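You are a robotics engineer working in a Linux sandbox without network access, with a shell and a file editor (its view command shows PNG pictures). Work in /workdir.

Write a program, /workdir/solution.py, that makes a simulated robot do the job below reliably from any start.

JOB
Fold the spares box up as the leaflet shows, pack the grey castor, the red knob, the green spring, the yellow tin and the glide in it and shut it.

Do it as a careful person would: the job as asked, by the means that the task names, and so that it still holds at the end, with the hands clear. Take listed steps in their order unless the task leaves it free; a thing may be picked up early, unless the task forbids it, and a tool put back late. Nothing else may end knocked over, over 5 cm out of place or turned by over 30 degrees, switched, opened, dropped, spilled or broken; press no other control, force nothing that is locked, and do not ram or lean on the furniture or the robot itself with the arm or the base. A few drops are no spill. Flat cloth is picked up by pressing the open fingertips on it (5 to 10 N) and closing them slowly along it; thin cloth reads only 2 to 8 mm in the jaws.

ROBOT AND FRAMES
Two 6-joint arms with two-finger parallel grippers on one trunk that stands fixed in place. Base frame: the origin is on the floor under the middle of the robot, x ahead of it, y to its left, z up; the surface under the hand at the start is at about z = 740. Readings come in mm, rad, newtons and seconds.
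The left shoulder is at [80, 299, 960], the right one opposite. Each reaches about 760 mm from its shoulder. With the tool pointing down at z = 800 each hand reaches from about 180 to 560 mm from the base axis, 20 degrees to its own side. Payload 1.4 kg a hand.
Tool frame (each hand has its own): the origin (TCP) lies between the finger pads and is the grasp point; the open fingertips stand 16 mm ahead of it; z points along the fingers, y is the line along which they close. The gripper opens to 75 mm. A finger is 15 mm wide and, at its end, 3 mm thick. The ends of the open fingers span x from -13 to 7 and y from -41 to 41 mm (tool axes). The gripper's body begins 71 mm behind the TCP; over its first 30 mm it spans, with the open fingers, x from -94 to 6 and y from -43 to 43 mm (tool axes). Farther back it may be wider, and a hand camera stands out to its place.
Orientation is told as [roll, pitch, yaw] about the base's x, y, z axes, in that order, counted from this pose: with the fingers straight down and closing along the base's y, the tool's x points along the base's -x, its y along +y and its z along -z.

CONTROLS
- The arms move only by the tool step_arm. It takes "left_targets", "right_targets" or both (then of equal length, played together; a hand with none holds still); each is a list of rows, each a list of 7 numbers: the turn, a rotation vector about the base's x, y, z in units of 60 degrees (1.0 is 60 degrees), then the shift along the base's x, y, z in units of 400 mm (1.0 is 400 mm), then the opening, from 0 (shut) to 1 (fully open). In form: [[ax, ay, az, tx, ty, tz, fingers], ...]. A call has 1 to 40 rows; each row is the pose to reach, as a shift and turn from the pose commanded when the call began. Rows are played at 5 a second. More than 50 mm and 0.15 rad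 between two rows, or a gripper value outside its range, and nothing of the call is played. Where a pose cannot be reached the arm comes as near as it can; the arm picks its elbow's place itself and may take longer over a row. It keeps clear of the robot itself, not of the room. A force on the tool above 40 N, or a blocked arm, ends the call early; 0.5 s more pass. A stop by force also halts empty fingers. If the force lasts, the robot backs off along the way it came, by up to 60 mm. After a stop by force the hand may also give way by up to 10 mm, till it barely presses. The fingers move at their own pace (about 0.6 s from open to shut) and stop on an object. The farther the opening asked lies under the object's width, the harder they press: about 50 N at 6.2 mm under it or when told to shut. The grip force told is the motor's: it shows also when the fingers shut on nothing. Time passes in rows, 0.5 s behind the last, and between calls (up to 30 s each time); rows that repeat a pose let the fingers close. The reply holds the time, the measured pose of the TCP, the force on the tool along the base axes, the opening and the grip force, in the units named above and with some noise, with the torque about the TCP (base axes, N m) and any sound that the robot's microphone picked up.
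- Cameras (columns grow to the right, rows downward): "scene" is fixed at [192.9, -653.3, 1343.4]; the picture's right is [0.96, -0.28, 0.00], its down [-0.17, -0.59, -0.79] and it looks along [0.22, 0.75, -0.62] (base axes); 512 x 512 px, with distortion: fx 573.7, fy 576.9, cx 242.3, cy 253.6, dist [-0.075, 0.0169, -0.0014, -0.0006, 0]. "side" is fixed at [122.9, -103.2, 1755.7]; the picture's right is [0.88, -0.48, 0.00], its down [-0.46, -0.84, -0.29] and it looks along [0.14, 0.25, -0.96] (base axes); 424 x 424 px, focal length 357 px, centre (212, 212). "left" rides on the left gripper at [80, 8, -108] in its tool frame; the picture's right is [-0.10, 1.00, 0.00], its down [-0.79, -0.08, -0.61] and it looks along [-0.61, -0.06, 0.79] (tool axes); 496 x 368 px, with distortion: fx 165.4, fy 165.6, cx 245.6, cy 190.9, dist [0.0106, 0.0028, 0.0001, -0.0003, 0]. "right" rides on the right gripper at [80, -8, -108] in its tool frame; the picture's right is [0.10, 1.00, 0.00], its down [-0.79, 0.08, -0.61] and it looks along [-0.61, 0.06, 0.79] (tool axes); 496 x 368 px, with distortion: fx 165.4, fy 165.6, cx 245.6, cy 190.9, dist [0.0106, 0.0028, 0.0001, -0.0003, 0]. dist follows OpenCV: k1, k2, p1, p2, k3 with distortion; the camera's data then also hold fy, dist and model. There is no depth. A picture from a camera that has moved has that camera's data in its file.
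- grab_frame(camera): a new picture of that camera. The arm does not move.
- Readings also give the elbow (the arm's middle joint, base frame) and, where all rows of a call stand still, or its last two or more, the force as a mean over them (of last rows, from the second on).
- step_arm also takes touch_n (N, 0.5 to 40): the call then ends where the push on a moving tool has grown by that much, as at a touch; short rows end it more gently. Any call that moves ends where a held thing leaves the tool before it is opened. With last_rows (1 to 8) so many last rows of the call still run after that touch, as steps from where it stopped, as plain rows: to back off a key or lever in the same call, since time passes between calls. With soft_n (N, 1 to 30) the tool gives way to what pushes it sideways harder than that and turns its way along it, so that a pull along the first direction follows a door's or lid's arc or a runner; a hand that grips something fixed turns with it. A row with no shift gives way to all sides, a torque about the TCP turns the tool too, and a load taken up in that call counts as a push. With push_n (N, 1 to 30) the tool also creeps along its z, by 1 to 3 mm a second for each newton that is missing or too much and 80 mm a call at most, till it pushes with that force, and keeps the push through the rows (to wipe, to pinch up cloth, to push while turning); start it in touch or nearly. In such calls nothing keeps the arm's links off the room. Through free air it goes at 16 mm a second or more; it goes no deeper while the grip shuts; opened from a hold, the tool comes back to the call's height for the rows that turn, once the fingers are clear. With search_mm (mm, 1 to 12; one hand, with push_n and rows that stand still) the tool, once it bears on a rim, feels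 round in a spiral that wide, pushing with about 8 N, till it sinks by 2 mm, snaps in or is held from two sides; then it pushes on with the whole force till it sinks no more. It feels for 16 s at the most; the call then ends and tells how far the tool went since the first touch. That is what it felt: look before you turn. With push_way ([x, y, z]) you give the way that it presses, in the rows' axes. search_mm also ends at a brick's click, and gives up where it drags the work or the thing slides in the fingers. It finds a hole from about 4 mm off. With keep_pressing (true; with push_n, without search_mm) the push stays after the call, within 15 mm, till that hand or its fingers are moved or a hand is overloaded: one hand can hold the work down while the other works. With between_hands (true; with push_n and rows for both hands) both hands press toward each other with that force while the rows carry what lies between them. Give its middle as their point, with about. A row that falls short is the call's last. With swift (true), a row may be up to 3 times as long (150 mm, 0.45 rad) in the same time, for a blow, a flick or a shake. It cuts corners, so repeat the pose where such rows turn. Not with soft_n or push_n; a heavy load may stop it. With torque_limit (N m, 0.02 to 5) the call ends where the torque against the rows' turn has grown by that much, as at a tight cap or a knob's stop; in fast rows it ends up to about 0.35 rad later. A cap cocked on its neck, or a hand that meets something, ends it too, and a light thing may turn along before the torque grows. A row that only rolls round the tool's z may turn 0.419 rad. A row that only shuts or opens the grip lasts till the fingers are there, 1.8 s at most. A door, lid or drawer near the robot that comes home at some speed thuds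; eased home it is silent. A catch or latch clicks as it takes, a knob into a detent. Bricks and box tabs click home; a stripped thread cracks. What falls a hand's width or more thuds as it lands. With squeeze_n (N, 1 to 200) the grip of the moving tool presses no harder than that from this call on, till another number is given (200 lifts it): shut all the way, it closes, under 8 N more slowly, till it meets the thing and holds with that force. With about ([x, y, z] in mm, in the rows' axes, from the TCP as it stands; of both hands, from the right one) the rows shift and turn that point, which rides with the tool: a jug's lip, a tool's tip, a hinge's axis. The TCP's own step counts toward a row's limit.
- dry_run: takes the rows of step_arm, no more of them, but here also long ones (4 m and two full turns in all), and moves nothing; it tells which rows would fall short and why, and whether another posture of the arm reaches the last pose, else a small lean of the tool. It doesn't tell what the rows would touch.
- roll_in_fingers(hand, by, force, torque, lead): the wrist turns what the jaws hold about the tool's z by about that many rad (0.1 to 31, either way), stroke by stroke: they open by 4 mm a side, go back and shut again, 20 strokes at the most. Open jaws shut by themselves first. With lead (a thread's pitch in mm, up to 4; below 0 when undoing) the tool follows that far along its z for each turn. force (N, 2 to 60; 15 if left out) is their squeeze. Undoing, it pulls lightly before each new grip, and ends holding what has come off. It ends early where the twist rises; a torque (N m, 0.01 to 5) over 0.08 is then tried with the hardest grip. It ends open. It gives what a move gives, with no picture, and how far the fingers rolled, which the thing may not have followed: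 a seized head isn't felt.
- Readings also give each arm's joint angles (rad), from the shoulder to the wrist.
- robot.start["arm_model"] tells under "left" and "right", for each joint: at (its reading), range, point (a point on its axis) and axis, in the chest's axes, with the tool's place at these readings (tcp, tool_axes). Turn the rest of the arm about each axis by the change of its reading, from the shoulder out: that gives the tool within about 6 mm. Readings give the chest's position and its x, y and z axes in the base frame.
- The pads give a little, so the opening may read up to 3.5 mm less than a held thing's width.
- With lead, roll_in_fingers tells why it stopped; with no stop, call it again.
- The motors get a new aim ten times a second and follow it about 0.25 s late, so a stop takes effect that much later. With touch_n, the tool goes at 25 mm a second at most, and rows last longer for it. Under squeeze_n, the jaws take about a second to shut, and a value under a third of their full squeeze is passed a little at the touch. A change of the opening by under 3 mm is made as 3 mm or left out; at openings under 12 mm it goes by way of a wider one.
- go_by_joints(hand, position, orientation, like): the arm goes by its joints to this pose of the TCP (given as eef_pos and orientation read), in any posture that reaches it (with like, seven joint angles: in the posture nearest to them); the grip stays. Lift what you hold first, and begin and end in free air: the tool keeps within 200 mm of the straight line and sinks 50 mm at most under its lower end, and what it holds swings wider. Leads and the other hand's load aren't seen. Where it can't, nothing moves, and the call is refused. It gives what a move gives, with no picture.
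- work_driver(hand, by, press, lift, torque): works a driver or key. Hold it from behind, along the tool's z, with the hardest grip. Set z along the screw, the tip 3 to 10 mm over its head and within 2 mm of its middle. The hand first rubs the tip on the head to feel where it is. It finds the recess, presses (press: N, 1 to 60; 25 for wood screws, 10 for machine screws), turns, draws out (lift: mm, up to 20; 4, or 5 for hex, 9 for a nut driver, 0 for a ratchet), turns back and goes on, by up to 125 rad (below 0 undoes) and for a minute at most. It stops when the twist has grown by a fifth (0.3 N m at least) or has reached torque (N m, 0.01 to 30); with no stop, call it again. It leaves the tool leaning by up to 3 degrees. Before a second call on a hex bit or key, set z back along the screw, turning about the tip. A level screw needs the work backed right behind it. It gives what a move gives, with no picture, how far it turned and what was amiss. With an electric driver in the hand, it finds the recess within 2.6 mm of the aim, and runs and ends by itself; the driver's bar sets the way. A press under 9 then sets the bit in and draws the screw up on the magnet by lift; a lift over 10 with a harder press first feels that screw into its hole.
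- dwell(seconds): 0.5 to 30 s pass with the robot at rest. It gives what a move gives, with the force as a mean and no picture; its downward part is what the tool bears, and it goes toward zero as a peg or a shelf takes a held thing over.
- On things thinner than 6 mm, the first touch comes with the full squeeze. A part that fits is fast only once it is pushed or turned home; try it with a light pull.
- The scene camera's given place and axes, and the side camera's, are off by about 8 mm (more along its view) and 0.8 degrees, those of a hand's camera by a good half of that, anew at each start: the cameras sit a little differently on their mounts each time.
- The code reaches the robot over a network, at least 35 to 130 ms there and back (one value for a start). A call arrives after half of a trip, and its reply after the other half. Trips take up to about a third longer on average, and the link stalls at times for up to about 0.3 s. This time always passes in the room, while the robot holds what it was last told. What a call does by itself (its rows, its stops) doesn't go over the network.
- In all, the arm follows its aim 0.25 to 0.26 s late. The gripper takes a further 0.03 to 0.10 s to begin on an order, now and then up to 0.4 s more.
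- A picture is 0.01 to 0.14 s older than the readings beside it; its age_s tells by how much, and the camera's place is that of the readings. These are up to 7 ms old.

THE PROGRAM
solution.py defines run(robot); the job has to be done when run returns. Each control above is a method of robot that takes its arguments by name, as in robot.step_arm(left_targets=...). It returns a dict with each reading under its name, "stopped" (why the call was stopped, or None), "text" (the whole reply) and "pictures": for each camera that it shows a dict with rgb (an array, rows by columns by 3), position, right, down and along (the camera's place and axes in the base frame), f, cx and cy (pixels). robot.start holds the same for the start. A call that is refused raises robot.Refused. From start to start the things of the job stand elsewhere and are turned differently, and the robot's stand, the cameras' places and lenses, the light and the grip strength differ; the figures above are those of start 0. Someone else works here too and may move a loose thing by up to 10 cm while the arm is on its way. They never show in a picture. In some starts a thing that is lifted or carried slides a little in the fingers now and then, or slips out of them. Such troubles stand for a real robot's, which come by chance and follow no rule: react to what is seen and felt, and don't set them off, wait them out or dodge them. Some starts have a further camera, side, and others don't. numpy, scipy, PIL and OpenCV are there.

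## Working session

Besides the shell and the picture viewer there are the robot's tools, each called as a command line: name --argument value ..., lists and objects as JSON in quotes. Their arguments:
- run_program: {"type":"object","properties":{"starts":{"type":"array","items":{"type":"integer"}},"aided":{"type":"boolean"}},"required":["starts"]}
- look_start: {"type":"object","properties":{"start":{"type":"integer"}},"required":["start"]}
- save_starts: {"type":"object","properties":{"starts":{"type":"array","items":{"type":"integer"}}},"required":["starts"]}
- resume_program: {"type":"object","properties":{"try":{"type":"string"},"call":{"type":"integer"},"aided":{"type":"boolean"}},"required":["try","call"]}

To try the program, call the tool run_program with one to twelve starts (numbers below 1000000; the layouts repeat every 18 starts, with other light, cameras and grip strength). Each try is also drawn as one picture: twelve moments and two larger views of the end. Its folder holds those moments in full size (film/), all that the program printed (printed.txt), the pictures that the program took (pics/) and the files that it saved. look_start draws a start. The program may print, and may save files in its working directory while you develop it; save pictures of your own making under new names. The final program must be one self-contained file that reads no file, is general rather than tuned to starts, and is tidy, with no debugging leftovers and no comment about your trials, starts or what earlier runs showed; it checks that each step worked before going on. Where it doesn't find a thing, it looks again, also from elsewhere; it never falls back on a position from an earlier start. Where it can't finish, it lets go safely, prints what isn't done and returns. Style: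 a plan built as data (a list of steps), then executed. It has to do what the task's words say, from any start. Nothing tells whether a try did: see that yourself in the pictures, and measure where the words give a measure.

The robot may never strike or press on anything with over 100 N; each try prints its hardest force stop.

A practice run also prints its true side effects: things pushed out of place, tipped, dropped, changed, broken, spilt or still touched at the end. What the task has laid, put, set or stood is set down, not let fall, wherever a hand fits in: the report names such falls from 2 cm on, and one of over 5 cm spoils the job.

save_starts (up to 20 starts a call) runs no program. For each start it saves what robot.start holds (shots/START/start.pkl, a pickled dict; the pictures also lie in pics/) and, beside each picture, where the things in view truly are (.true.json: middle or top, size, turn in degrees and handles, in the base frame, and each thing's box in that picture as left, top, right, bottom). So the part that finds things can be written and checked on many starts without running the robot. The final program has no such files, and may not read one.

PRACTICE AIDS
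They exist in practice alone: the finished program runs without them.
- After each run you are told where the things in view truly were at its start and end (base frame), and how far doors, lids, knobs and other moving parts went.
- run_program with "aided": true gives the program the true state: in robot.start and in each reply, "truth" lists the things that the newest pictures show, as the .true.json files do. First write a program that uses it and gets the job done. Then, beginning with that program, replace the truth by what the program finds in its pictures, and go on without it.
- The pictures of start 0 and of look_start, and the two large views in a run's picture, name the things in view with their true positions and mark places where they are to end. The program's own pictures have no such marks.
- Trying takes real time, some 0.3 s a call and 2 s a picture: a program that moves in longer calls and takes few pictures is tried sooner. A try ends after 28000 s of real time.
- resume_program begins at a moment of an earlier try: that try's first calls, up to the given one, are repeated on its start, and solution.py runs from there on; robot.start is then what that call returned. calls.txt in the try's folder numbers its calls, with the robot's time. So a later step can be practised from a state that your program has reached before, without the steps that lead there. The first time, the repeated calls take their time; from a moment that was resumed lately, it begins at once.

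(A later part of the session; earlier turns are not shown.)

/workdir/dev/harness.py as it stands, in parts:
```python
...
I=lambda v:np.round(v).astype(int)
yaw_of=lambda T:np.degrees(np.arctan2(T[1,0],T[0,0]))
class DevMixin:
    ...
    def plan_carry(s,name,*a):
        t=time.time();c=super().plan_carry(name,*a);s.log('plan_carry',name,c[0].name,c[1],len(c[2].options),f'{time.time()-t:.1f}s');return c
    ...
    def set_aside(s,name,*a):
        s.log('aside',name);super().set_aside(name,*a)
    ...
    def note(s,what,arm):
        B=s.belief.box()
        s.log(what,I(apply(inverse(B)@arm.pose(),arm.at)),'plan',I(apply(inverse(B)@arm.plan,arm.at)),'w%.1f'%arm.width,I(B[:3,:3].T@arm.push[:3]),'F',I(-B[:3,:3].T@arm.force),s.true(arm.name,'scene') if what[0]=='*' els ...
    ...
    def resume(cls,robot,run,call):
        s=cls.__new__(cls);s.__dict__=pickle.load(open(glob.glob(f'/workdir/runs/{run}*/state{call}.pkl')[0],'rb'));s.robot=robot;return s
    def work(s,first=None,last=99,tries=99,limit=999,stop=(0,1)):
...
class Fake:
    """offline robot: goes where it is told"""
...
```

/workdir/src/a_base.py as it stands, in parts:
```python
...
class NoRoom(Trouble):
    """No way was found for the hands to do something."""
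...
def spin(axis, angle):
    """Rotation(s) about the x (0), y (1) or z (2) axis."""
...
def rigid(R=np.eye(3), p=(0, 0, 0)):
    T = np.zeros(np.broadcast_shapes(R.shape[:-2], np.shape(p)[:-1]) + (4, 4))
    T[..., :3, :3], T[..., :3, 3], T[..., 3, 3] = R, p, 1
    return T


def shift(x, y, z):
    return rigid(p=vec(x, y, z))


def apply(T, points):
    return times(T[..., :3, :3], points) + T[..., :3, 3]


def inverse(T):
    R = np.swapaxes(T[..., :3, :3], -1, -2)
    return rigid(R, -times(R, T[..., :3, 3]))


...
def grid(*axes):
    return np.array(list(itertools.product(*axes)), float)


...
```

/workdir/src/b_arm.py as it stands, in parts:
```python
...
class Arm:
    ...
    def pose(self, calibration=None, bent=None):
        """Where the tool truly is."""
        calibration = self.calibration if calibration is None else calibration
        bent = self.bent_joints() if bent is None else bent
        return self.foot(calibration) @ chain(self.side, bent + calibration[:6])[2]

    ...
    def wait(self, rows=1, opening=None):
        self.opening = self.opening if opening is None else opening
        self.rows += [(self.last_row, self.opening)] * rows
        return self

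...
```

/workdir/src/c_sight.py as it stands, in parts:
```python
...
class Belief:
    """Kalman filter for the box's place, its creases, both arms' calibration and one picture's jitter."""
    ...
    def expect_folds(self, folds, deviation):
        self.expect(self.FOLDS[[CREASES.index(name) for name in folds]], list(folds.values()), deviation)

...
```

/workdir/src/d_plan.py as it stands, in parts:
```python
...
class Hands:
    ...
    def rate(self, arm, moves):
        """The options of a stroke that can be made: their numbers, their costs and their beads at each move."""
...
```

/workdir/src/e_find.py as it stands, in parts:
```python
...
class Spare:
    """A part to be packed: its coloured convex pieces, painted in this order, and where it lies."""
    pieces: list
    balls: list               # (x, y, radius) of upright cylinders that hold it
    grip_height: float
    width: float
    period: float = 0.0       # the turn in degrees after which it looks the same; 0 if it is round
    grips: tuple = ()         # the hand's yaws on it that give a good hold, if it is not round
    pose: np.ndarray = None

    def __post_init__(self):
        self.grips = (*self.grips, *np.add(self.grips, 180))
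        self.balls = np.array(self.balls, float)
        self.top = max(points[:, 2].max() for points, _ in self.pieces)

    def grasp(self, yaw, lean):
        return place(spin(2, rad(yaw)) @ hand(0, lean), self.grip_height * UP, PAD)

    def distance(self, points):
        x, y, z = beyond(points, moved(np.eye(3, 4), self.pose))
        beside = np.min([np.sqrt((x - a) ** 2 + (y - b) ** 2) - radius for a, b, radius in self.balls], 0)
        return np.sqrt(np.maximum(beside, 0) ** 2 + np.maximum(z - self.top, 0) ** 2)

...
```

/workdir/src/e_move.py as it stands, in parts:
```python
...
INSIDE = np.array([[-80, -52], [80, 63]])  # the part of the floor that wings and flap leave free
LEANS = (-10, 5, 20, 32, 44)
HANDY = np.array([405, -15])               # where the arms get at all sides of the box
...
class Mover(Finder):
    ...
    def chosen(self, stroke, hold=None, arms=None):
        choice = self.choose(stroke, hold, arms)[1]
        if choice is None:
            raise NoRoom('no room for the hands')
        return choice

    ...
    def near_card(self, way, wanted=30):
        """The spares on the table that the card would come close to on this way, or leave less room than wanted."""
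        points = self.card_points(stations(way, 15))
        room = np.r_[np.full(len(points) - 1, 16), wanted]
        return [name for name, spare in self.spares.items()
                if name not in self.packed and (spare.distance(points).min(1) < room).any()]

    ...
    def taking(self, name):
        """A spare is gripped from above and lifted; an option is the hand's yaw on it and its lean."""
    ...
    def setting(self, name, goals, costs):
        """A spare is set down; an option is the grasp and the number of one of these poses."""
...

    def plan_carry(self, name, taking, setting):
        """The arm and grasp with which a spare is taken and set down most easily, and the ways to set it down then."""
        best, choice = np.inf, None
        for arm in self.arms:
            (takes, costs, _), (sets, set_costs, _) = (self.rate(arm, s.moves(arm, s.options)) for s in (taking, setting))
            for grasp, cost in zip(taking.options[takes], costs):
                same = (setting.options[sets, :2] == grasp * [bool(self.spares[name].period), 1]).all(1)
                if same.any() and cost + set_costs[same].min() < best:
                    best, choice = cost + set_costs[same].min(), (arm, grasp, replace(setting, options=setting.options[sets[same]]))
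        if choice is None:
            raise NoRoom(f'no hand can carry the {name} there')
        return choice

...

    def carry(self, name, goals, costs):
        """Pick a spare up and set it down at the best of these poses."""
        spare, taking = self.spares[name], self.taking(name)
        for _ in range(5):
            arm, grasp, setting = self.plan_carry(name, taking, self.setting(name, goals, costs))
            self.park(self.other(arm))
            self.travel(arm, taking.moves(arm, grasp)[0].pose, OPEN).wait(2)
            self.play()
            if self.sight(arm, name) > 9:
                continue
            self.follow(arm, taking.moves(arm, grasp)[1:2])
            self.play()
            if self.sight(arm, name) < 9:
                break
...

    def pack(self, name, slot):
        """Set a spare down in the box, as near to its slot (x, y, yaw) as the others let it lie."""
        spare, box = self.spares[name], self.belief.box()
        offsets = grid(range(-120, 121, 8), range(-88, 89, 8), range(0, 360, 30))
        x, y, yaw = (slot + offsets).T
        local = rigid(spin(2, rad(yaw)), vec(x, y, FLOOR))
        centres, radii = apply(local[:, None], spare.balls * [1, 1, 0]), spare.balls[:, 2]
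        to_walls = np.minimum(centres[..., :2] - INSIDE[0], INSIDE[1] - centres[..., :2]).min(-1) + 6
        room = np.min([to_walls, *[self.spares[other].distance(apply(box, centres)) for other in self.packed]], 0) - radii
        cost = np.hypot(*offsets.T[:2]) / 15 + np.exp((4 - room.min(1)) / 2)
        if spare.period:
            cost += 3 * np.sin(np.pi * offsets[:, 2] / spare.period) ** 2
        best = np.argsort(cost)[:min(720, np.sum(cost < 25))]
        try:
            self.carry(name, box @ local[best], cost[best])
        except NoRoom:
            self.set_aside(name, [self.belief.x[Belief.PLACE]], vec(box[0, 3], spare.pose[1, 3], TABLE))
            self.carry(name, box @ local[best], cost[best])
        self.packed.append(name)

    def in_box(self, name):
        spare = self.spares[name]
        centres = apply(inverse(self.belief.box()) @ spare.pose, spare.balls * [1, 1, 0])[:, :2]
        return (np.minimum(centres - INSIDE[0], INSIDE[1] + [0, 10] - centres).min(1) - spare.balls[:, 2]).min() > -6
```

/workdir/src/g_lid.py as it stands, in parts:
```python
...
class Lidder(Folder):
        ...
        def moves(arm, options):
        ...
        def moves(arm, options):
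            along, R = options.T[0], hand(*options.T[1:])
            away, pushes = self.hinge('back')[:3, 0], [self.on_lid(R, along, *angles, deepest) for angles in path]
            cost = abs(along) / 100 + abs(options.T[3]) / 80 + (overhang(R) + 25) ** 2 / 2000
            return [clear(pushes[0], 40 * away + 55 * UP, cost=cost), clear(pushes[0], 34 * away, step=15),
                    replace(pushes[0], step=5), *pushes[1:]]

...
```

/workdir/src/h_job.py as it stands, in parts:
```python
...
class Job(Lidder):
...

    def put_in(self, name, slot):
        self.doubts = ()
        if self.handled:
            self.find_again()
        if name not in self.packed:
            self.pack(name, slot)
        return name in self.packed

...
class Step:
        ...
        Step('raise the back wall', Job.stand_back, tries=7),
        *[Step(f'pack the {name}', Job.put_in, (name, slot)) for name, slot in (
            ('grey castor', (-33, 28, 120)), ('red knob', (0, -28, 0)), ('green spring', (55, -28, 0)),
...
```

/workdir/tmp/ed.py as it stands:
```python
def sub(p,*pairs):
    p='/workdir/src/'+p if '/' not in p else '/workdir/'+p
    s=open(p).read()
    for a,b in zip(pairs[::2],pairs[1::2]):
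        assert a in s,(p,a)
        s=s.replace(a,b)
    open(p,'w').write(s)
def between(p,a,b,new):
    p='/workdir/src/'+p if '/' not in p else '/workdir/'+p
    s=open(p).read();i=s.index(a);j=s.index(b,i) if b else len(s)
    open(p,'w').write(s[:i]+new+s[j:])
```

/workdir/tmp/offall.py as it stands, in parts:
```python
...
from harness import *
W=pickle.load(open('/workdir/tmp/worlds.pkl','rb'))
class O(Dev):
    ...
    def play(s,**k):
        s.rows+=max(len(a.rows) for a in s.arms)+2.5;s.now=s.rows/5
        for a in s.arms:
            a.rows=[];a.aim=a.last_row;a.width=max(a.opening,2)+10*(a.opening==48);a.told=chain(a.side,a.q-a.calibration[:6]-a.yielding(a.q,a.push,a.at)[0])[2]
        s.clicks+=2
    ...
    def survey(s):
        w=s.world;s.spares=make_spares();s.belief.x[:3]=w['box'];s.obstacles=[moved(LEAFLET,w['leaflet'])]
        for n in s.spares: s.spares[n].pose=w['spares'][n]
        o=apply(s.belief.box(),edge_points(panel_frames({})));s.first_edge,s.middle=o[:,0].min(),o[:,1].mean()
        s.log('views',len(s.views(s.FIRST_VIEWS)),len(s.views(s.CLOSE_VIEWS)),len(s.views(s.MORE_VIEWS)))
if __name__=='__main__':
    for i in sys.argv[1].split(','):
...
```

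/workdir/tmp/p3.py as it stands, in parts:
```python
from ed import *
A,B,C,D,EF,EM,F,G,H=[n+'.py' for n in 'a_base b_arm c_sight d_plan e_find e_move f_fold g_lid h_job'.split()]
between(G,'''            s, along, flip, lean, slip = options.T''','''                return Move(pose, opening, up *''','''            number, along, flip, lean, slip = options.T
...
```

```bash
kill -- -$(cat /tmp/bash_jobs.1000/0c9251c87404/pid); cd /workdir; sed -n '1,/END/p' tmp/o0.txt | cut -c1-150 | head -120
```

```text
##### 0
0 ===== 0 find the blank and the spares t=0 real=0
0 views 6 6 6
0 grey castor [ 227 -252]/5
0 red knob [ 332 -204]/-76
0 green spring [ 482 -152]/-37
0 yellow tin [367 466]/31
0 glide [216 402]/55
0 ===== 1 fold the side walls up t=58 real=1
0 pick right side 341,47,-12:1.4 1s
0 choose cracking 0.06 left [ 0.  1.  0. 47.] None 0.2s
0   view left 221 [-160  240  136] -90 1.4s
0   view right 91 [-160  -80  206] 90 0.6s
0 pick right side 341,47,-12:1.4 1s
0 choose folding_over 1.38 right [ 0.  0.  0. 20.] [  5.   0.  45.  20. -28.] 0.8s
0   view right 91 [  0 -80 136] 135 0.6s
0   view left 221 [ 80   0 136] 0 1.5s
0 aside red knob
0 plan_carry red knob right [140.   5.] 42 0.1s
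0 choose setting 1.01 right [ 0.  5. 48.] None 0.0s
0 aside green spring
0 plan_carry green spring right [0. 5.] 37 0.2s
0 choose setting 1.17 right [ 0.  5. 16.] None 0.0s
0 shift [341  47 -12] [405 -15  -7]
0 choose dragging 0.27 right [ 0.  0.  1. 15.] None 0.0s
0 room 11 341,47,-12:inf 405,-15,0:4.9** 405,-15,-7:3.2** 405,-55,-7:3.4*** 385,-15,0:9.1** 405,-15,-7:3.2 9s
0 pick left side 341,47,-12:inf 405,-15,0:4.9** 405,-15,-7:3.2** 405,25,0:4.9** 9s
0 choose cracking 0.57 right [ 0.  1.  0. 37.] None 0.2s
0   view right 106 [-80   0 136] 0 0.7s
0   view left 155 [ 80 320 136] -45 1.0s
0 pick left side 405,-15,-7:3.0 1s
0 choose folding_over 2.95 right [-30.6 -90.  -12.  -20. ] [ -5.  30.  90. -20. -28.] 0.8s
0   view right 106 [   0 -160  206] 0 0.8s
0   view left 155 [  0  80 136] 0 1.0s
0 ===== 2 lift the edge of the front t=286 real=26
0 room 1 405,-15,-7:0.5 0s
0 choose cracking 0.49 right [-24.  -1.   0.  47.] None 0.1s
0   view right 106 [-80  80 136] 0 0.7s
0   view left 155 [  0  80 136] 0 1.0s
0 ===== 3 turn the four ears in t=317 real=29
0 pick right back ear 405,-15,-7:3.1 3s
0 choose turning_ear 2.27 left [ 20. 180. -12.   0.] [  0. -40.   0.   0.  28.] 0.4s
0 B 405 -15 -7.0 Lbe=-22 Lfe=-22 Lside=90 Rbe=66 Rfe=-22 Rside=90 inner=5 top=8
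0 T 
0 pick right back ear 405,-15,-7:2.6 0s
0 choose turning_ear 3.07 left [ 20. 180. -12.   9.] [   0. -105.    0.    0.   28.] 0.5s
0 B 405 -15 -7.0 Lbe=-22 Lfe=-22 Lside=90 Rbe=91 Rfe=-22 Rside=90 inner=5 top=8
0 T 
0 pick right front ear 405,-15,-7:2.8 4s
0 choose turning_ear 1.48 right [ 14. 180.   0.   0.] [  0.   0.   0.   0. -28.] 0.6s
0 B 405 -15 -7.0 Lbe=-22 Lfe=-22 Lside=90 Rbe=91 Rfe=66 Rside=90 inner=5 top=8
0 T 
0 pick right front ear 405,-15,-7:2.3 1s
0 choose turning_ear 2.8 right [ 14. 180.   0.  -9.] [-50.  40.  45.   0. -28.] 0.5s
0 B 405 -15 -7.0 Lbe=-22 Lfe=-22 Lside=90 Rbe=91 Rfe=91 Rside=90 inner=5 top=8
0 T 
0 pick left back ear 405,-15,-7:2.0 3s
0 choose turning_ear 0.75 left [ 20. 180.   0.   0.] [ 0.  0. 45.  0. 28.] 0.9s
0 B 405 -15 -7.0 Lbe=22 Lfe=-22 Lside=90 Rbe=91 Rfe=91 Rside=90 inner=5 top=8
0 T 
0 pick left back ear 405,-15,-7:1.5 0s
0 choose turning_ear 2.02 left [14.  0. 12.  0.] [  0. -40.  45.   0.  28.] 0.4s
0 B 405 -15 -7.0 Lbe=91 Lfe=-22 Lside=90 Rbe=91 Rfe=91 Rside=90 inner=5 top=8
0 T 
0 pick left front ear 405,-15,-7:2.2 3s
0 choose turning_ear 0.6 right [ 20. 180. -12.   0.] [  0.   0. -45.   0. -28.] 0.9s
0 route left None 0.5s
0 B 405 -15 -7.0 Lbe=91 Lfe=22 Lside=90 Rbe=91 Rfe=91 Rside=90 inner=5 top=8
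0 T 
0 pick left front ear 405,-15,-7:1.7 1s
0 choose turning_ear 2.21 right [14.  0. 12.  0.] [  0.  40. -45.   0. -28.] 0.9s
0 B 405 -15 -7.0 Lbe=91 Lfe=91 Lside=90 Rbe=91 Rfe=91 Rside=90 inner=5 top=8
0 T 
0 ===== 4 raise the front and roll the inner wall in till its tabs click t=536 real=67
0 room 1 405,-15,-7:0.9 1s
0 choose rolling_front 0.94 right [0. 1. 0.] [  0.  15.   0.   0. -28.] 0.6s
0   view left 155 [-80  80 136] 0 0.9s
0   view right 106 [-160   80  136] 45 0.7s
0 ===== 5 fold the wings up t=584 real=70
0 pick left wing 405,-15,-7:6.7 405,-15,-7:3.1 2s
0 choose cracking 0.42 left [-217.    1.    0.   37.] None 0.1s
0   view left 155 [-80   0 136] 0 1.0s
0   view right 106 [-160   80  136] -45 0.7s
0 pick left wing 405,-15,-7:2.9 1s
0 choose folding_over 2.93 right [-236.7    0.     0.   -20. ] [  0. 260.   0.  20. -28.] 0.9s
0   view right 106 [  80 -160  136] 45 0.7s
0   view left 155 [ 80 320 136] -45 1.0s
0 shift [405 -15  -7] [405 -15   7]
0 choose dragging 0.0 right [ 1.  0. -1.  0.] None 0.0s
0 room 5 405,-15,-7:7.1 405,-15,0:4.5 405,-15,-7:7.1 405,-15,7:2.8 405,-15,7:2.8 3s
0 pick right wing 405,-15,-7:7.1 405,-15,0:4.5 405,-15,-7:7.1 405,-15,7:2.8 3s
0 choose cracking 0.04 left [217.   1.   0.  47.] None 0.2s
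0   view left 178 [-160  240  136] -90 1.1s
0   view right 101 [-80  80 136] -45 0.7s
0 pick right wing 405,-15,7:2.8 0s
0 choose folding_over 2.83 left [217.   0.   0. -20.] [-60. 142. -45.   0.   0.] 0.5s
0   view right 101 [-80  80 136] 135 0.6s
0   view left 178 [-80 240 206] -135 1.0s
0 ===== 6 fold the flap up t=774 real=87
0 pick flap 405,-15,7:2.0 1s
0 choose cracking 0.35 left [31.7  1.   0.  47. ] None 0.1s
0   view left 178 [  0  80 136] 0 1.1s
0   view right 101 [-80   0 136] 0 0.6s
0 pick flap 405,-15,7:1.8 0s
0 choose folding_over 1.84 left [ 31.7 -90.  -24.    0. ] [-60. 160. -45.   0.   0.] 0.4s
0   view right 101 [-160   80  206] -45 0.6s
0   view left 178 [-160  240  136] -90 1.1s
0 ===== 7 raise the back wall t=839 real=93
0 room 1 405,-15,7:1.6 1s
0 choose lifting_lid 1.05 left [  1.  220.    1.  -30.    0.5] [ 0. 15. 45.  0. 28.] 0.4s
0   view right 101 [-80   0 206] 0 0.6s
0   view left 173 [-160  240  206] -90 1.1s
0 room 1 405,-15,7:1.6 0s
0 choose swinging_lid 1.63 left [  0. -30. -42.   0.] [  0. -10.  90.   0.  38.] 0.3s
0   view right 101 [-160   80  206] -45 0.6s
0   view left 148 [-80  80 206] -45 0.9s
0 ===== 8 pack the grey castor t=927 real=101
0 plan_carry grey castor right [  0. -10.] 315 9.3s
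0 choose setting 1.76 right [  0. -10.  17.] None 0.1s
0 ===== 9 pack the red knob t=953 real=112
```

```bash
cd /workdir; cat > tmp/offpack.py <<'EOF'
import sys; sys.path.insert(0,'/workdir/tmp')
from offall import *
FINAL={**dict.fromkeys(SIDES+EARS+FRONT,90),**dict.fromkeys(WINGS,96),'flap':50,'back':44,'lid':6}
def ready(i,box):
    J=O(Fake());J.world=W[i];J.quiet=True;J.survey();J.belief.expect_folds(FINAL,1);J.belief.x[:3]=[box[0],box[1],rad(box[2])];J.first_edge=200
    for n in J.near_card([J.belief.x[:3]]*2): J.spares[n].pose=shift(0,np.sign(J.spares[n].pose[1,3]-box[1])*90,0)@J.spares[n].pose
    J.quiet=False;return J
if __name__=='__main__':
  for i,box in ((0,(405,-15,7)),(2,(405,-55,0))):
    J=ready(i,box)
    for st in PLAN[8:13]:
        n=st.arguments[0];t=time.time();print(n,I(J.spares[n].pose[:2,3]))
        try: J.put_in(*st.arguments)
        except Trouble as e: print('X',e)
        T=inverse(J.belief.box())@J.spares[n].pose;print('   ->',I(T[:2,3]),round(yaw_of(T)),'%.1fs'%(time.time()-t))
EOF
export OMP_NUM_THREADS=1 OPENBLAS_NUM_THREADS=1; timeout 200 python3 tmp/offpack.py
```

```text
grey castor [ 227 -252]
0 plan_carry grey castor right [  0. -10.] 323 8.5s
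0 choose setting 1.74 right [  0. -10.   1.] None 0.0s
   -> [-25  20] 120 9.0s
red knob [ 332 -204]
0 plan_carry red knob right [20.  5.] 193 0.4s
0 choose setting 0.81 right [0. 5. 4.] None 0.0s
   -> [  0 -28] 120 0.8s
green spring [ 482 -152]
0 plan_carry green spring right [ 0. 20.] 160 2.9s
0 choose setting 0.9 right [ 0. 20.  1.] None 0.0s
   -> [ 55 -28] 0 3.1s
yellow tin [367 466]
0 plan_carry yellow tin left [0. 5.] 25 0.2s
0 choose setting 0.85 left [0. 5. 5.] None 0.0s
   -> [37 34] 60 2.7s
glide [216 402]
0 plan_carry glide left [320.   5.] 79 0.2s
0 choose setting 0.24 left [ 0.  5. 11.] None 0.0s
0 route left [(6, 327, 400, 844), (8, 329, 260, 984), (7, 329, 130, 984), (5, 351, 31, 883), (4, 351, -49, 853)] 2.6s
   -> [-55 -27] 0 4.9s
grey castor [ 227 -302]
0 plan_carry grey castor right [  0. -10.] 366 8.4s
0 choose setting 1.74 right [  0. -10.   1.] None 0.1s
   -> [-25  20] 120 8.9s
red knob [ 572 -263]
0 plan_carry red knob right [220.   5.] 195 0.4s
0 choose setting 0.81 right [0. 5. 4.] None 0.0s
   -> [  0 -28] 120 0.8s
green spring [ 371 -361]
0 plan_carry green spring right [ 0. 20.] 163 2.9s
0 choose setting 0.9 right [ 0. 20.  1.] None 0.0s
   -> [ 55 -28] 0 3.2s
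yellow tin [385 403]
0 plan_carry yellow tin left [180.   5.] 22 0.2s
0 choose setting 0.85 left [0. 5. 5.] None 0.0s
   -> [37 34] 60 2.1s
glide [449 325]
0 plan_carry glide left [80.  5.] 79 0.2s
0 choose setting 0.25 left [ 0.  5. 11.] None 0.0s
0 route left [(4, 386, 324, 864), (5, 329, 260, 984), (6, 329, 129, 984), (11, 347, -82, 853)] 2.9s
   -> [-55 -27] 0 5.4s
```

```bash
cd /workdir; grep -h -E '####|plan_carry|choose setting|= 8 ' tmp/o0.txt tmp/o1.txt | awk '/= 8 /{p=1} /####/{p=0;print} p' | grep -E '###|carry' | awk '!s[$0]++' | cut -c1-70 | head -60; cat > tmp/t1.py <<'EOF'
import sys; sys.path.insert(0,'/workdir/tmp')
from offpack import *
J=ready(0,(405,-15,7))
slot=np.array((-33,28,120));sp=J.spares['grey castor']
offsets = grid(range(-120, 121, 8), range(-88, 89, 8), range(0, 360, 30))
x, y, yaw = (slot + offsets).T
local = rigid(spin(2, rad(yaw)), vec(x, y, FLOOR))
centres, radii = apply(local[:, None], sp.balls * [1, 1, 0]), sp.balls[:, 2]
room = np.minimum(centres[..., :2] - INSIDE[0], INSIDE[1] - centres[..., :2]).min(-1) + 6- radii
cost = np.hypot(*offsets.T[:2]) / 15 + np.exp((4 - room.min(1)) / 2)+3 * np.sin(np.pi * offsets[:, 2] / 360) ** 2
for k in np.argsort(cost)[:20]: print((slot+offsets)[k],round(cost[k],2))
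EOF
python3 tmp/t1.py
```

```text
##### 0
0 plan_carry grey castor right [  0. -10.] 315 9.3s
0 plan_carry red knob right [20. 32.] 148 0.5s
0 plan_carry green spring right [ 0. 20.] 88 3.0s
0 plan_carry yellow tin left [0. 5.] 48 0.1s
0 TROUBLE no hand can carry the yellow tin there ['put_in:112', 'pack:
0 plan_carry yellow tin left [20.  5.] 48 0.0s
0 plan_carry yellow tin left [340.   5.] 48 0.1s
0 plan_carry glide left [320.   5.] 172 0.3s
##### 2
0 plan_carry grey castor right [  0. -10.] 356 9.2s
0 plan_carry red knob right [140.  32.] 148 0.4s
0 plan_carry green spring right [ 0. 20.] 90 2.7s
0 plan_carry yellow tin left [180.   5.] 48 0.1s
0 plan_carry yellow tin left [20.  5.] 48 0.1s
0 plan_carry glide left [60. 20.] 171 0.3s
##### 4
0 plan_carry grey castor right [240.   5.] 395 9.6s
0 plan_carry red knob right [20.  5.] 239 0.6s
0 plan_carry green spring right [180.  32.] 125 3.3s
0 plan_carry yellow tin left [240.   5.] 39 0.2s
0 plan_carry glide left [200.  32.] 65 0.2s
##### 6
0 plan_carry grey castor right [0. 5.] 452 8.9s
0 plan_carry red knob right [100.  44.] 54 0.6s
0 plan_carry green spring right [ 0. 20.] 112 3.1s
0 plan_carry yellow tin left [340.   5.] 24 0.2s
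0 plan_carry glide left [ 0. 20.] 86 0.2s
##### 8
##### 1
0 plan_carry grey castor right [  0. -10.] 356 8.8s
0 plan_carry red knob right [200.  32.] 148 0.4s
0 plan_carry yellow tin left [300.   5.] 42 0.1s
0 plan_carry yellow tin left [60.  5.] 38 0.1s
0 plan_carry yellow tin left [100.   5.] 38 0.1s
0 plan_carry glide left [280.  20.] 171 0.3s
##### 3
0 plan_carry grey castor right [  0. -10.] 321 9.3s
0 plan_carry red knob right [260.   5.] 114 0.5s
0 plan_carry green spring right [ 0. 20.] 88 2.9s
0 plan_carry yellow tin left [340.   5.] 38 0.1s
0 plan_carry yellow tin left [0. 5.] 15 0.1s
0 plan_carry yellow tin left [40.  5.] 15 0.1s
0 plan_carry glide left [180.  20.] 176 0.3s
##### 5
0 plan_carry grey castor right [  0. -10.] 304 9.8s
0 plan_carry red knob right [300.  32.] 148 0.4s
0 plan_carry green spring right [ 0. 20.] 90 2.8s
0 plan_carry yellow tin left [ 40. -10.] 38 0.1s
0 plan_carry yellow tin left [320.   5.] 33 0.1s
0 plan_carry yellow tin left [60.  5.] 33 0.1s
0 plan_carry glide left [220.  20.] 185 0.3s
##### 7
0 plan_carry grey castor right [240.   5.] 397 9.8s
0 plan_carry red knob right [40. 20.] 254 0.5s
0 plan_carry green spring right [180.  20.] 172 4.1s
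0 plan_carry yellow tin left [340.   5.] 39 0.3s
0 plan_carry glide left [60. 20.] 65 0.1s
##### 9
[-33.  20. 120.] 0.56
[-25.  20. 120.] 0.77
[-33.  28. 120.] 0.77
[-25.  28. 150.] 0.82
[-25.  20. 150.] 1.04
[-25.  36. 150.] 1.04
[-33.  12. 120.] 1.1
[-25.  12. 120.] 1.19
[-17.  20. 120.] 1.21
[-17.  28. 150.] 1.27
[-25.  28. 120.] 1.31
[-25.  28. 180.] 1.31
[-17.  20. 150.] 1.4
[-17.  36. 150.] 1.41
[-25.  12. 150.] 1.48
[-33.  12. 450.] 1.49
[-33.  28. 210.] 1.5
[-17.  12. 120.] 1.51
[-25.  36. 180.] 1.53
[-25.  20. 180.] 1.53
```

```bash
cd /workdir; cat > tmp/t2.py <<'EOF'
import sys; sys.path.insert(0,'/workdir/tmp')
from offpack import *
J=ready(0,(405,-15,0));J.obstacles=[]
names=list(J.spares)
def evaluate(L,box,s):
    J.belief.x[:3]=[box[0],box[1],rad(box[2])];B=J.belief.box();out=[]
    for sp in J.spares.values(): sp.pose=None
    for k,n in enumerate(names):
        x,y,yaw=L[n];sp=J.spares[n];x*=s
        if s<0: yaw=140-yaw if k==0 else -yaw
        yaws=[yaw] if sp.period else np.arange(0,360,30)
        goals=B@rigid(spin(2,rad(np.array(yaws,float))),vec(x,y,FLOOR+0*np.array(yaws)))
        st=J.setting(n,goals,np.zeros(len(goals)));arm=J.arms[k<3]
        keep,c,_=J.rate(arm,st.moves(arm,st.options));out.append('%.1f/%d'%(np.sort(c)[:3].mean(),len(c)) if len(c) else 'inf');sp.pose=goals[0]
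    return out
base={'grey castor':(-33,22,120),'red knob':(0,-28,0),'green spring':(55,-28,0),'yellow tin':(37,34,0),'glide':(-55,-27,0)}
Ls=[base,base|{'green spring':(-57,-30,0),'glide':(55,-27,0),'yellow tin':(42,34,0)},base|{'green spring':(-57,-28,90),'glide':(55,-27,0),'yellow tin':(42,34,0)},
 base|{'green spring':(-55,-28,45),'glide':(56,-27,0),'yellow tin':(42,34,0),'red knob':(4,-28,0)},
 base|{'green spring':(-55,-28,135),'glide':(56,-27,0),'yellow tin':(42,34,0),'red knob':(4,-28,0)},
 {'grey castor':(-25,32,150),'red knob':(3,-27,0),'green spring':(-55,-27,0),'yellow tin':(42,36,0),'glide':(56,-26,0)},
 {'grey castor':(-24,35,160),'red knob':(3,-25,0),'green spring':(-54,-24,0),'yellow tin':(43,36,0),'glide':(56,-26,0)}]
for L in Ls:
    print(L.values())
    for box in ((405,-15,0),(405,-55,8)):
        for s in (1,-1): print('  ',box,s,*evaluate(L,box,s))
EOF
export OMP_NUM_THREADS=1 OPENBLAS_NUM_THREADS=1; time timeout 200 python3 tmp/t2.py
```

```text
dict_values([(-33, 22, 120), (0, -28, 0), (55, -28, 0), (37, 34, 0), (-55, -27, 0)])
   (405, -15, 0) 1 0.2/28 0.6/9 0.9/3 0.9/5 0.1/29
   (405, -15, 0) -1 0.2/17 0.6/7 0.9/4 1.3/3 0.1/15
   (405, -55, 8) 1 0.2/28 0.6/9 0.9/3 0.9/5 0.1/28
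   (405, -55, 8) -1 0.2/17 0.6/8 0.9/4 1.3/3 0.1/9
dict_values([(-33, 22, 120), (0, -28, 0), (-57, -30, 0), (42, 34, 0), (55, -27, 0)])
   (405, -15, 0) 1 0.2/28 0.6/9 1.4/2 1.1/4 0.1/14
   (405, -15, 0) -1 0.2/17 0.6/7 1.8/1 1.1/2 0.1/31
   (405, -55, 8) 1 0.2/28 0.6/9 1.4/2 1.2/3 0.1/8
   (405, -55, 8) -1 0.2/17 0.6/8 1.8/1 1.1/2 0.1/29
dict_values([(-33, 22, 120), (0, -28, 0), (-57, -28, 90), (42, 34, 0), (55, -27, 0)])
   (405, -15, 0) 1 0.2/28 0.6/9 1.6/2 1.1/4 0.1/14
   (405, -15, 0) -1 0.2/17 0.6/7 1.5/2 1.1/2 0.1/31
   (405, -55, 8) 1 0.2/28 0.6/9 1.6/2 1.2/3 0.1/8
   (405, -55, 8) -1 0.2/17 0.6/8 1.5/3 1.1/2 0.1/29
dict_values([(-33, 22, 120), (4, -28, 0), (-55, -28, 45), (42, 34, 0), (56, -27, 0)])
   (405, -15, 0) 1 0.2/28 0.6/10 1.5/2 1.1/4 0.1/14
   (405, -15, 0) -1 0.2/17 0.6/11 1.5/4 1.1/2 0.1/31
   (405, -55, 8) 1 0.2/28 0.6/11 1.5/2 1.2/3 0.1/8
   (405, -55, 8) -1 0.2/17 0.6/11 1.6/4 1.1/2 0.1/29
dict_values([(-33, 22, 120), (4, -28, 0), (-55, -28, 135), (42, 34, 0), (56, -27, 0)])
   (405, -15, 0) 1 0.2/28 0.6/10 inf 1.1/4 0.1/14
   (405, -15, 0) -1 0.2/17 0.6/11 inf 1.1/2 0.1/31
   (405, -55, 8) 1 0.2/28 0.6/11 inf 1.2/3 0.1/8
   (405, -55, 8) -1 0.2/17 0.6/11 inf 1.1/2 0.1/29
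dict_values([(-25, 32, 150), (3, -27, 0), (-55, -27, 0), (42, 36, 0), (56, -26, 0)])
   (405, -15, 0) 1 0.2/22 0.5/11 0.9/7 1.4/2 0.1/15
   (405, -15, 0) -1 0.3/14 0.5/13 1.1/3 1.4/1 0.1/31
   (405, -55, 8) 1 0.2/22 0.5/12 0.9/7 1.5/2 0.1/8
   (405, -55, 8) -1 0.3/13 0.5/12 1.1/3 1.4/1 0.1/29
dict_values([(-24, 35, 160), (3, -25, 0), (-54, -24, 0), (43, 36, 0), (56, -26, 0)])
   (405, -15, 0) 1 0.2/17 0.5/13 0.9/6 1.5/2 0.1/15
   (405, -15, 0) -1 0.3/12 0.5/15 1.0/5 1.4/1 0.1/31
   (405, -55, 8) 1 0.2/20 0.5/14 0.9/6 1.7/2 0.1/8
   (405, -55, 8) -1 0.3/11 0.5/14 1.0/5 1.4/1 0.1/29
real	0m3.933s
user	0m3.761s
sys	0m0.087s
```

```bash
cd /workdir/tmp && cat > p4.py <<'EOF'
from ed import *
A,B,C,D,EF,EM,F,G,H=[n+'.py' for n in 'a_base b_arm c_sight d_plan e_find e_move f_fold g_lid h_job'.split()]
between(EM,'''    def pack(self, name, slot):''','''    def in_box(self''','''    def places_in_box(self, name, reach, step):
        """Poses for a spare within reach of its slot in either layout, and how much is wrong with each."""
        spare, box, poses, costs = self.spares[name], self.belief.box(), [], []
        shifts = np.arange(-reach, reach + 1, step)
        offsets = grid(shifts, shifts, (-15, 0, 15) if spare.period and reach < 20 else range(0, 360, 30))
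        for layout in LAYOUTS:
            x, y, yaw = (layout[name] + offsets).T
            pose = box @ rigid(spin(2, rad(yaw)), vec(x, y, FLOOR))
            centres, radii = apply(pose[:, None], spare.balls * [1, 1, 0]), spare.balls[:, 2]
            local = apply(inverse(box), centres)[..., :2]
            room = [np.minimum(local - INSIDE[0], INSIDE[1] - local).min(-1) + 6,
                    *[self.spares[other].distance(centres) for other in self.packed]]
            astray = sum(np.linalg.norm(self.spares[other].pose[:2, 3] - apply(box, vec(*layout[other][:2], 0))[:2])
                         for other in self.packed)
            poses.append(pose)
            costs.append(np.hypot(*offsets.T[:2]) / 12 + np.exp((4 - (np.min(room, 0) - radii).min(1)) / 2) + astray / 30
                         + bool(spare.period) * 20 * np.sin(np.pi * offsets[:, 2] / 360) ** 2)
        poses, costs = np.vstack(poses), np.hstack(costs)
        best = np.argsort(costs)[:min(np.sum(costs < costs.min() + 2 + reach / 8), 200 if spare.period else 900)]
        return poses[best], costs[best]

    def pack(self, name):
        """Set a spare down in its slot, or else wherever it fits; failing both, bring it nearer first."""
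        for reach, step in ((5, 5), (15, 5), (120, 8)):
            try:
                self.carry(name, *self.places_in_box(name, reach, step))
                return self.packed.append(name)
            except NoRoom:
                if self.handled:
                    raise
        self.set_aside(name, [self.belief.x[Belief.PLACE]], vec(self.belief.x[0], self.spares[name].pose[1, 3], TABLE))

''')
sub(EM,'''LEANS = (''','''LAYOUTS = [{'grey castor': (-33 * s, 22, 70 + 50 * s), 'red knob': (0, -28, 0), 'green spring': (55 * s, -28, 0),
            'yellow tin': (37 * s, 34, 0), 'glide': (-55 * s, -27, 0)} for s in (1, -1)]  # x, y and turn of each in the box
LEANS = (''')
sub(H,'def put_in(self, name, slot):','def put_in(self, name):','self.pack(name, slot)','self.pack(name)')
between(H,'''        *[Step(f'pack the''','''        Step('shut the lid\'''','''        *[Step(f'pack the {name}', Job.put_in, (name,), 7) for name in ('grey castor', 'red knob', 'green spring', 'yellow tin', 'glide')],
''')
EOF
python3 p4.py; cd ..; sed -i 's/((0,(405,-15,7)),(2,(405,-55,0)))/((0,(405,-15,7)),(2,(405,-55,0)),(3,(405,-15,14)),(5,(425,-15,-7)))/' tmp/offpack.py; export OMP_NUM_THREADS=1 OPENBLAS_NUM_THREADS=1; time timeout 200 python3 tmp/offpack.py | grep -v -E 'choose|^[a-z]' | paste - - | cut -c1-200
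```

```text
0 plan_carry grey castor left [240.  44.] 15 0.3s	   -> [-33  22] 120 0.6s
0 plan_carry red knob right [20.  5.] 30 0.1s	   -> [  0 -28] 120 0.7s
0 plan_carry green spring right [ 0. 20.] 15 0.1s	   -> [ 55 -28] 0 0.4s
0 plan_carry yellow tin left [0. 5.] 26 0.1s	   -> [37 34] 60 2.6s
0 plan_carry glide left [320.   5.] 72 0.1s	0 route left [(6, 327, 400, 844), (8, 329, 260, 984), (7, 329, 130, 984), (5, 351, 31, 883), (4, 351, -49, 853)] 2.5s
   -> [-55 -27] 0 4.8s	0 plan_carry grey castor left [240.  44.] 15 0.3s
   -> [-33  22] 120 0.6s	0 plan_carry red knob right [220.   5.] 30 0.1s
   -> [  0 -28] 120 0.6s	0 plan_carry green spring right [ 0. 20.] 15 0.1s
   -> [ 55 -28] 0 0.5s	0 plan_carry yellow tin left [180.   5.] 25 0.1s
   -> [37 34] 60 2.0s	0 plan_carry glide left [80.  5.] 72 0.1s
0 route left [(4, 386, 324, 864), (5, 329, 260, 984), (6, 329, 129, 984), (11, 347, -82, 853)] 2.9s	   -> [-55 -27] 0 5.3s
0 plan_carry grey castor left [240.  44.] 15 0.4s	   -> [-33  22] 120 0.6s
0 plan_carry red knob right [260.   5.] 25 0.1s	   -> [  0 -28] 120 0.5s
0 plan_carry green spring right [ 0. 20.] 15 0.1s	   -> [ 55 -28] 0 0.3s
0 plan_carry yellow tin left [60.  5.] 26 0.1s	   -> [37 34] 60 1.4s
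0 plan_carry glide left [220.   5.] 72 0.1s	   -> [-55 -27] 0 3.7s
0 plan_carry grey castor left [240.  44.] 15 0.3s	   -> [-33  22] 120 0.5s
0 plan_carry red knob right [180.   5.] 30 0.1s	   -> [  0 -28] 120 0.7s
0 plan_carry green spring right [160.  20.] 1 0.1s	   -> [ 55 -23] -15 0.4s
0 plan_carry yellow tin left [ 20. -10.] 3 0.2s	   -> [47 39] -120 1.1s
0 plan_carry glide left [300.   5.] 72 0.2s	   -> [-55 -27] 0 1.9s
real	0m35.344s
user	0m35.114s
sys	0m0.142s
```

```bash
cd /workdir; cat > tmp/t1.py <<'EOF'
import sys; sys.path.insert(0,'/workdir/tmp')
from offpack import *
for i in (0,3):
  J=ready(i,(405,-15,7));n='grey castor';print(I(J.spares[n].pose[:2,3]),yaw_of(J.spares[n].pose))
  g,c=J.places_in_box(n,5,5);print(len(g))
  for arm in J.arms:
    st=J.taking(n);k,cost,_=J.rate(arm,st.moves(arm,st.options));o=np.argsort(cost)[:6];print(arm.name,'take',[(*st.options[k[j]].astype(int).tolist(),round(float(cost[j]),1)) for j in o])
    st=J.setting(n,g,c);k,cost,_=J.rate(arm,st.moves(arm,st.options));b={}
    for j in np.argsort(cost): b.setdefault(tuple(st.options[k[j],:2].astype(int).tolist()),round(float(cost[j]),1))
    print('  set',list(b.items())[:25])
EOF
python3 tmp/t1.py
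```

```text
[ 227 -252] 5.0
38
left take [(220, 44, 1.8), (240, 44, 2.4)]
  set [((200, 5), 0.3), ((240, 5), 0.3), ((-20, 5), 0.3), ((160, 5), 0.3), ((220, 5), 0.3), ((200, -10), 0.3), ((40, 5), 0.3), ((-20, 20), 0.3), ((0, 20), 0.3), ((20, 20), 0.3), ((240, -10), 0.3), ((200, 20), 0.3), ((220, 20), 0.3), ((240, 20), 0.3), ((220, -10), 0.3), ((180, -10), 0.3), ((200, 32), 0.3), ((40, 20), 0.4), ((240, 32), 0.4), ((-20, 32), 0.4), ((180, 5), 0.4), ((220, 32), 0.5), ((160, -10), 0.5), ((0, 32), 0.5), ((240, 44), 0.7)]
right take [(0, -10, 0.4), (20, -10, 1.1), (-20, -10, 1.1), (40, -10, 1.3), (60, -10, 2.0)]
  set [((240, 5), 0.3), ((220, 5), 0.3), ((-20, 5), 0.3), ((200, 5), 0.3), ((60, 5), 0.3), ((180, -10), 0.3), ((0, 5), 0.3), ((200, -10), 0.3), ((40, 5), 0.3), ((220, -10), 0.3), ((-20, 20), 0.3), ((0, 20), 0.3), ((20, 20), 0.3), ((40, 20), 0.3), ((60, 20), 0.3), ((220, 20), 0.3), ((240, 20), 0.3), ((200, 20), 0.3), ((40, 32), 0.3), ((60, 32), 0.3), ((-20, 32), 0.3), ((200, 32), 0.3), ((0, 32), 0.3), ((-20, 44), 0.4), ((160, -10), 0.4)]
[ 227 -302] 5.0
38
left take [(240, 44, 2.3)]
  set [((200, 5), 0.3), ((240, 5), 0.3), ((-20, 5), 0.3), ((160, 5), 0.3), ((220, 5), 0.3), ((200, -10), 0.3), ((40, 5), 0.3), ((-20, 20), 0.3), ((0, 20), 0.3), ((20, 20), 0.3), ((240, -10), 0.3), ((200, 20), 0.3), ((220, 20), 0.3), ((240, 20), 0.3), ((220, -10), 0.3), ((180, -10), 0.3), ((200, 32), 0.3), ((40, 20), 0.4), ((240, 32), 0.4), ((-20, 32), 0.4), ((180, 5), 0.4), ((220, 32), 0.5), ((160, -10), 0.5), ((0, 32), 0.5), ((240, 44), 0.7)]
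right take [(0, -10, 0.4), (20, -10, 1.1), (-20, -10, 1.1), (40, -10, 1.2), (60, -10, 2.0)]
  set [((240, 5), 0.3), ((220, 5), 0.3), ((-20, 5), 0.3), ((200, 5), 0.3), ((60, 5), 0.3), ((180, -10), 0.3), ((0, 5), 0.3), ((200, -10), 0.3), ((40, 5), 0.3), ((220, -10), 0.3), ((-20, 20), 0.3), ((0, 20), 0.3), ((20, 20), 0.3), ((40, 20), 0.3), ((60, 20), 0.3), ((220, 20), 0.3), ((240, 20), 0.3), ((200, 20), 0.3), ((40, 32), 0.3), ((60, 32), 0.3), ((-20, 32), 0.3), ((200, 32), 0.3), ((0, 32), 0.3), ((60, 44), 0.3), ((-20, 44), 0.4)]
```

```bash
cd /workdir/tmp && cat > p5.py <<'EOF'
from ed import *
A,B,C,D,EF,EM,F,G,H=[n+'.py' for n in 'a_base b_arm c_sight d_plan e_find e_move f_fold g_lid h_job'.split()]
sub(EM,'''    def plan_carry(self, name, taking, setting):
        """The arm and grasp with which a spare is taken and set down most easily, and the ways to set it down then."""
        best, choice = np.inf, None
''','''    def plan_carry(self, name, taking, setting, slack):
        """The arm and grasp with which a spare is taken and set down most easily, and the ways to set it down then.

        To do both with one grasp may cost `slack` more than to do each in the easiest way.
        """
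        best, choice, apart = np.inf, None, np.full(2, np.inf)
''','''            for grasp, cost in zip(taking.options[takes], costs):
''','''            apart = np.minimum(apart, [costs.min(initial=np.inf), set_costs.min(initial=np.inf)])
            for grasp, cost in zip(taking.options[takes], costs):
''','''        if choice is None:
            raise NoRoom(f'no hand can carry''','''        if choice is None or best > apart.sum() + slack:
            raise NoRoom(f'no hand can carry''','def carry(self, name, goals, costs):','def carry(self, name, goals, costs, slack=np.inf):',
'self.setting(name, goals, costs))\n','self.setting(name, goals, costs), slack)\n')
between(EM,'''    def pack(self, name):''','''    def in_box(self''','''    def pack(self, name):
        """Set a spare down in its slot, by way of a handier place if that helps, or else wherever it fits."""
        spare = self.spares[name]
        for reach, step, slack in ((5, 5, 1.2), (5, 5, 1.2), (15, 5, np.inf), (120, 8, np.inf)):
            try:
                self.carry(name, *self.places_in_box(name, reach, step), slack)
                return self.packed.append(name)
            except NoRoom:
                if self.handled or reach > 15:
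                    raise
            if not spare.relayed:
                spare.relayed = True
                self.set_aside(name, [self.belief.x[Belief.PLACE]], vec(self.belief.x[0], spare.pose[1, 3], TABLE))

''')
sub(EF,'''    pose: np.ndarray = None

''','''    pose: np.ndarray = None
    relayed: bool = False     # whether it was brought nearer for packing

''')
EOF
python3 p5.py; cd ..; export OMP_NUM_THREADS=1 OPENBLAS_NUM_THREADS=1; time timeout 200 python3 tmp/offpack.py | grep -v -E 'choose|^[a-z]|route' | tr '\n' ' ' | sed 's/0 plan_carry//g; s/  */ /g; s/ [0-9.]*s / /g' | fold -w 220
```

```text
0 aside grey castor grey castor right [ 0. -10.] 48 grey castor right [0. 5.] 34 -> [-33 22] 120 red knob right [20. 5.] 30 -> [ 0 -28] 120 green spring right [ 0. 20.] 15 -> [ 55 -28] 0 yellow tin left [0. 5.] 26 -> [37
 34] 60 glide left [320. 5.] 72 -> [-55 -27] 0 0 aside grey castor grey castor right [ 0. -10.] 40 grey castor right [0. 5.] 34 -> [-33 22] 120 red knob right [220. 5.] 30 -> [ 0 -28] 120 green spring right [ 0. 20.] 15 
-> [ 55 -28] 0 yellow tin left [180. 5.] 25 -> [37 34] 60 glide left [80. 5.] 72 -> [-55 -27] 0 0 aside grey castor grey castor right [ 0. -10.] 48 grey castor right [0. 5.] 34 -> [-33 22] 120 red knob right [260. 5.] 25
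 -> [ 0 -28] 120 green spring right [ 0. 20.] 15 -> [ 55 -28] 0 yellow tin left [60. 5.] 26 -> [37 34] 60 glide left [220. 5.] 72 -> [-55 -27] 0 0 aside grey castor grey castor right [ 0. -10.] 48 grey castor right [0. 5
.] 27 -> [-33 22] 120 red knob right [180. 5.] 30 -> [ 0 -28] 120 0 aside green spring green spring right [180. 5.] 40 green spring right [-20. 20.] 9 -> [ 55 -28] 15 0 aside yellow tin yellow tin left [ 20. -10.] 46 yel
low tin left [280. 5.] 21 -> [37 34] 60 glide left [300. 5.] 72 -> [-55 -27] 0 
real	0m44.122s
user	0m43.140s
sys	0m0.389s
```

```bash
cd /workdir && cat > solution.py <<'EOF'
import sys; sys.path.insert(0,'/workdir/dev')
from harness import *
class X(Dev):
    def latch(s,arm,holder,squeeze):
        for n in (25,14,9,6,4,2):
            if s.clicks: break
            arm.go(shift(0,0,-2)@arm.plan,-4*UP).wait(2)
            s.play(squeeze_n=n);s.note('*latch %d'%n,arm)
@brief
def run(robot):
    J=X.resume(robot,'062_start21',336);J.echo=True
    J.work(first=4,last=4,tries=1)
EOF
```

```text
(no output)
```

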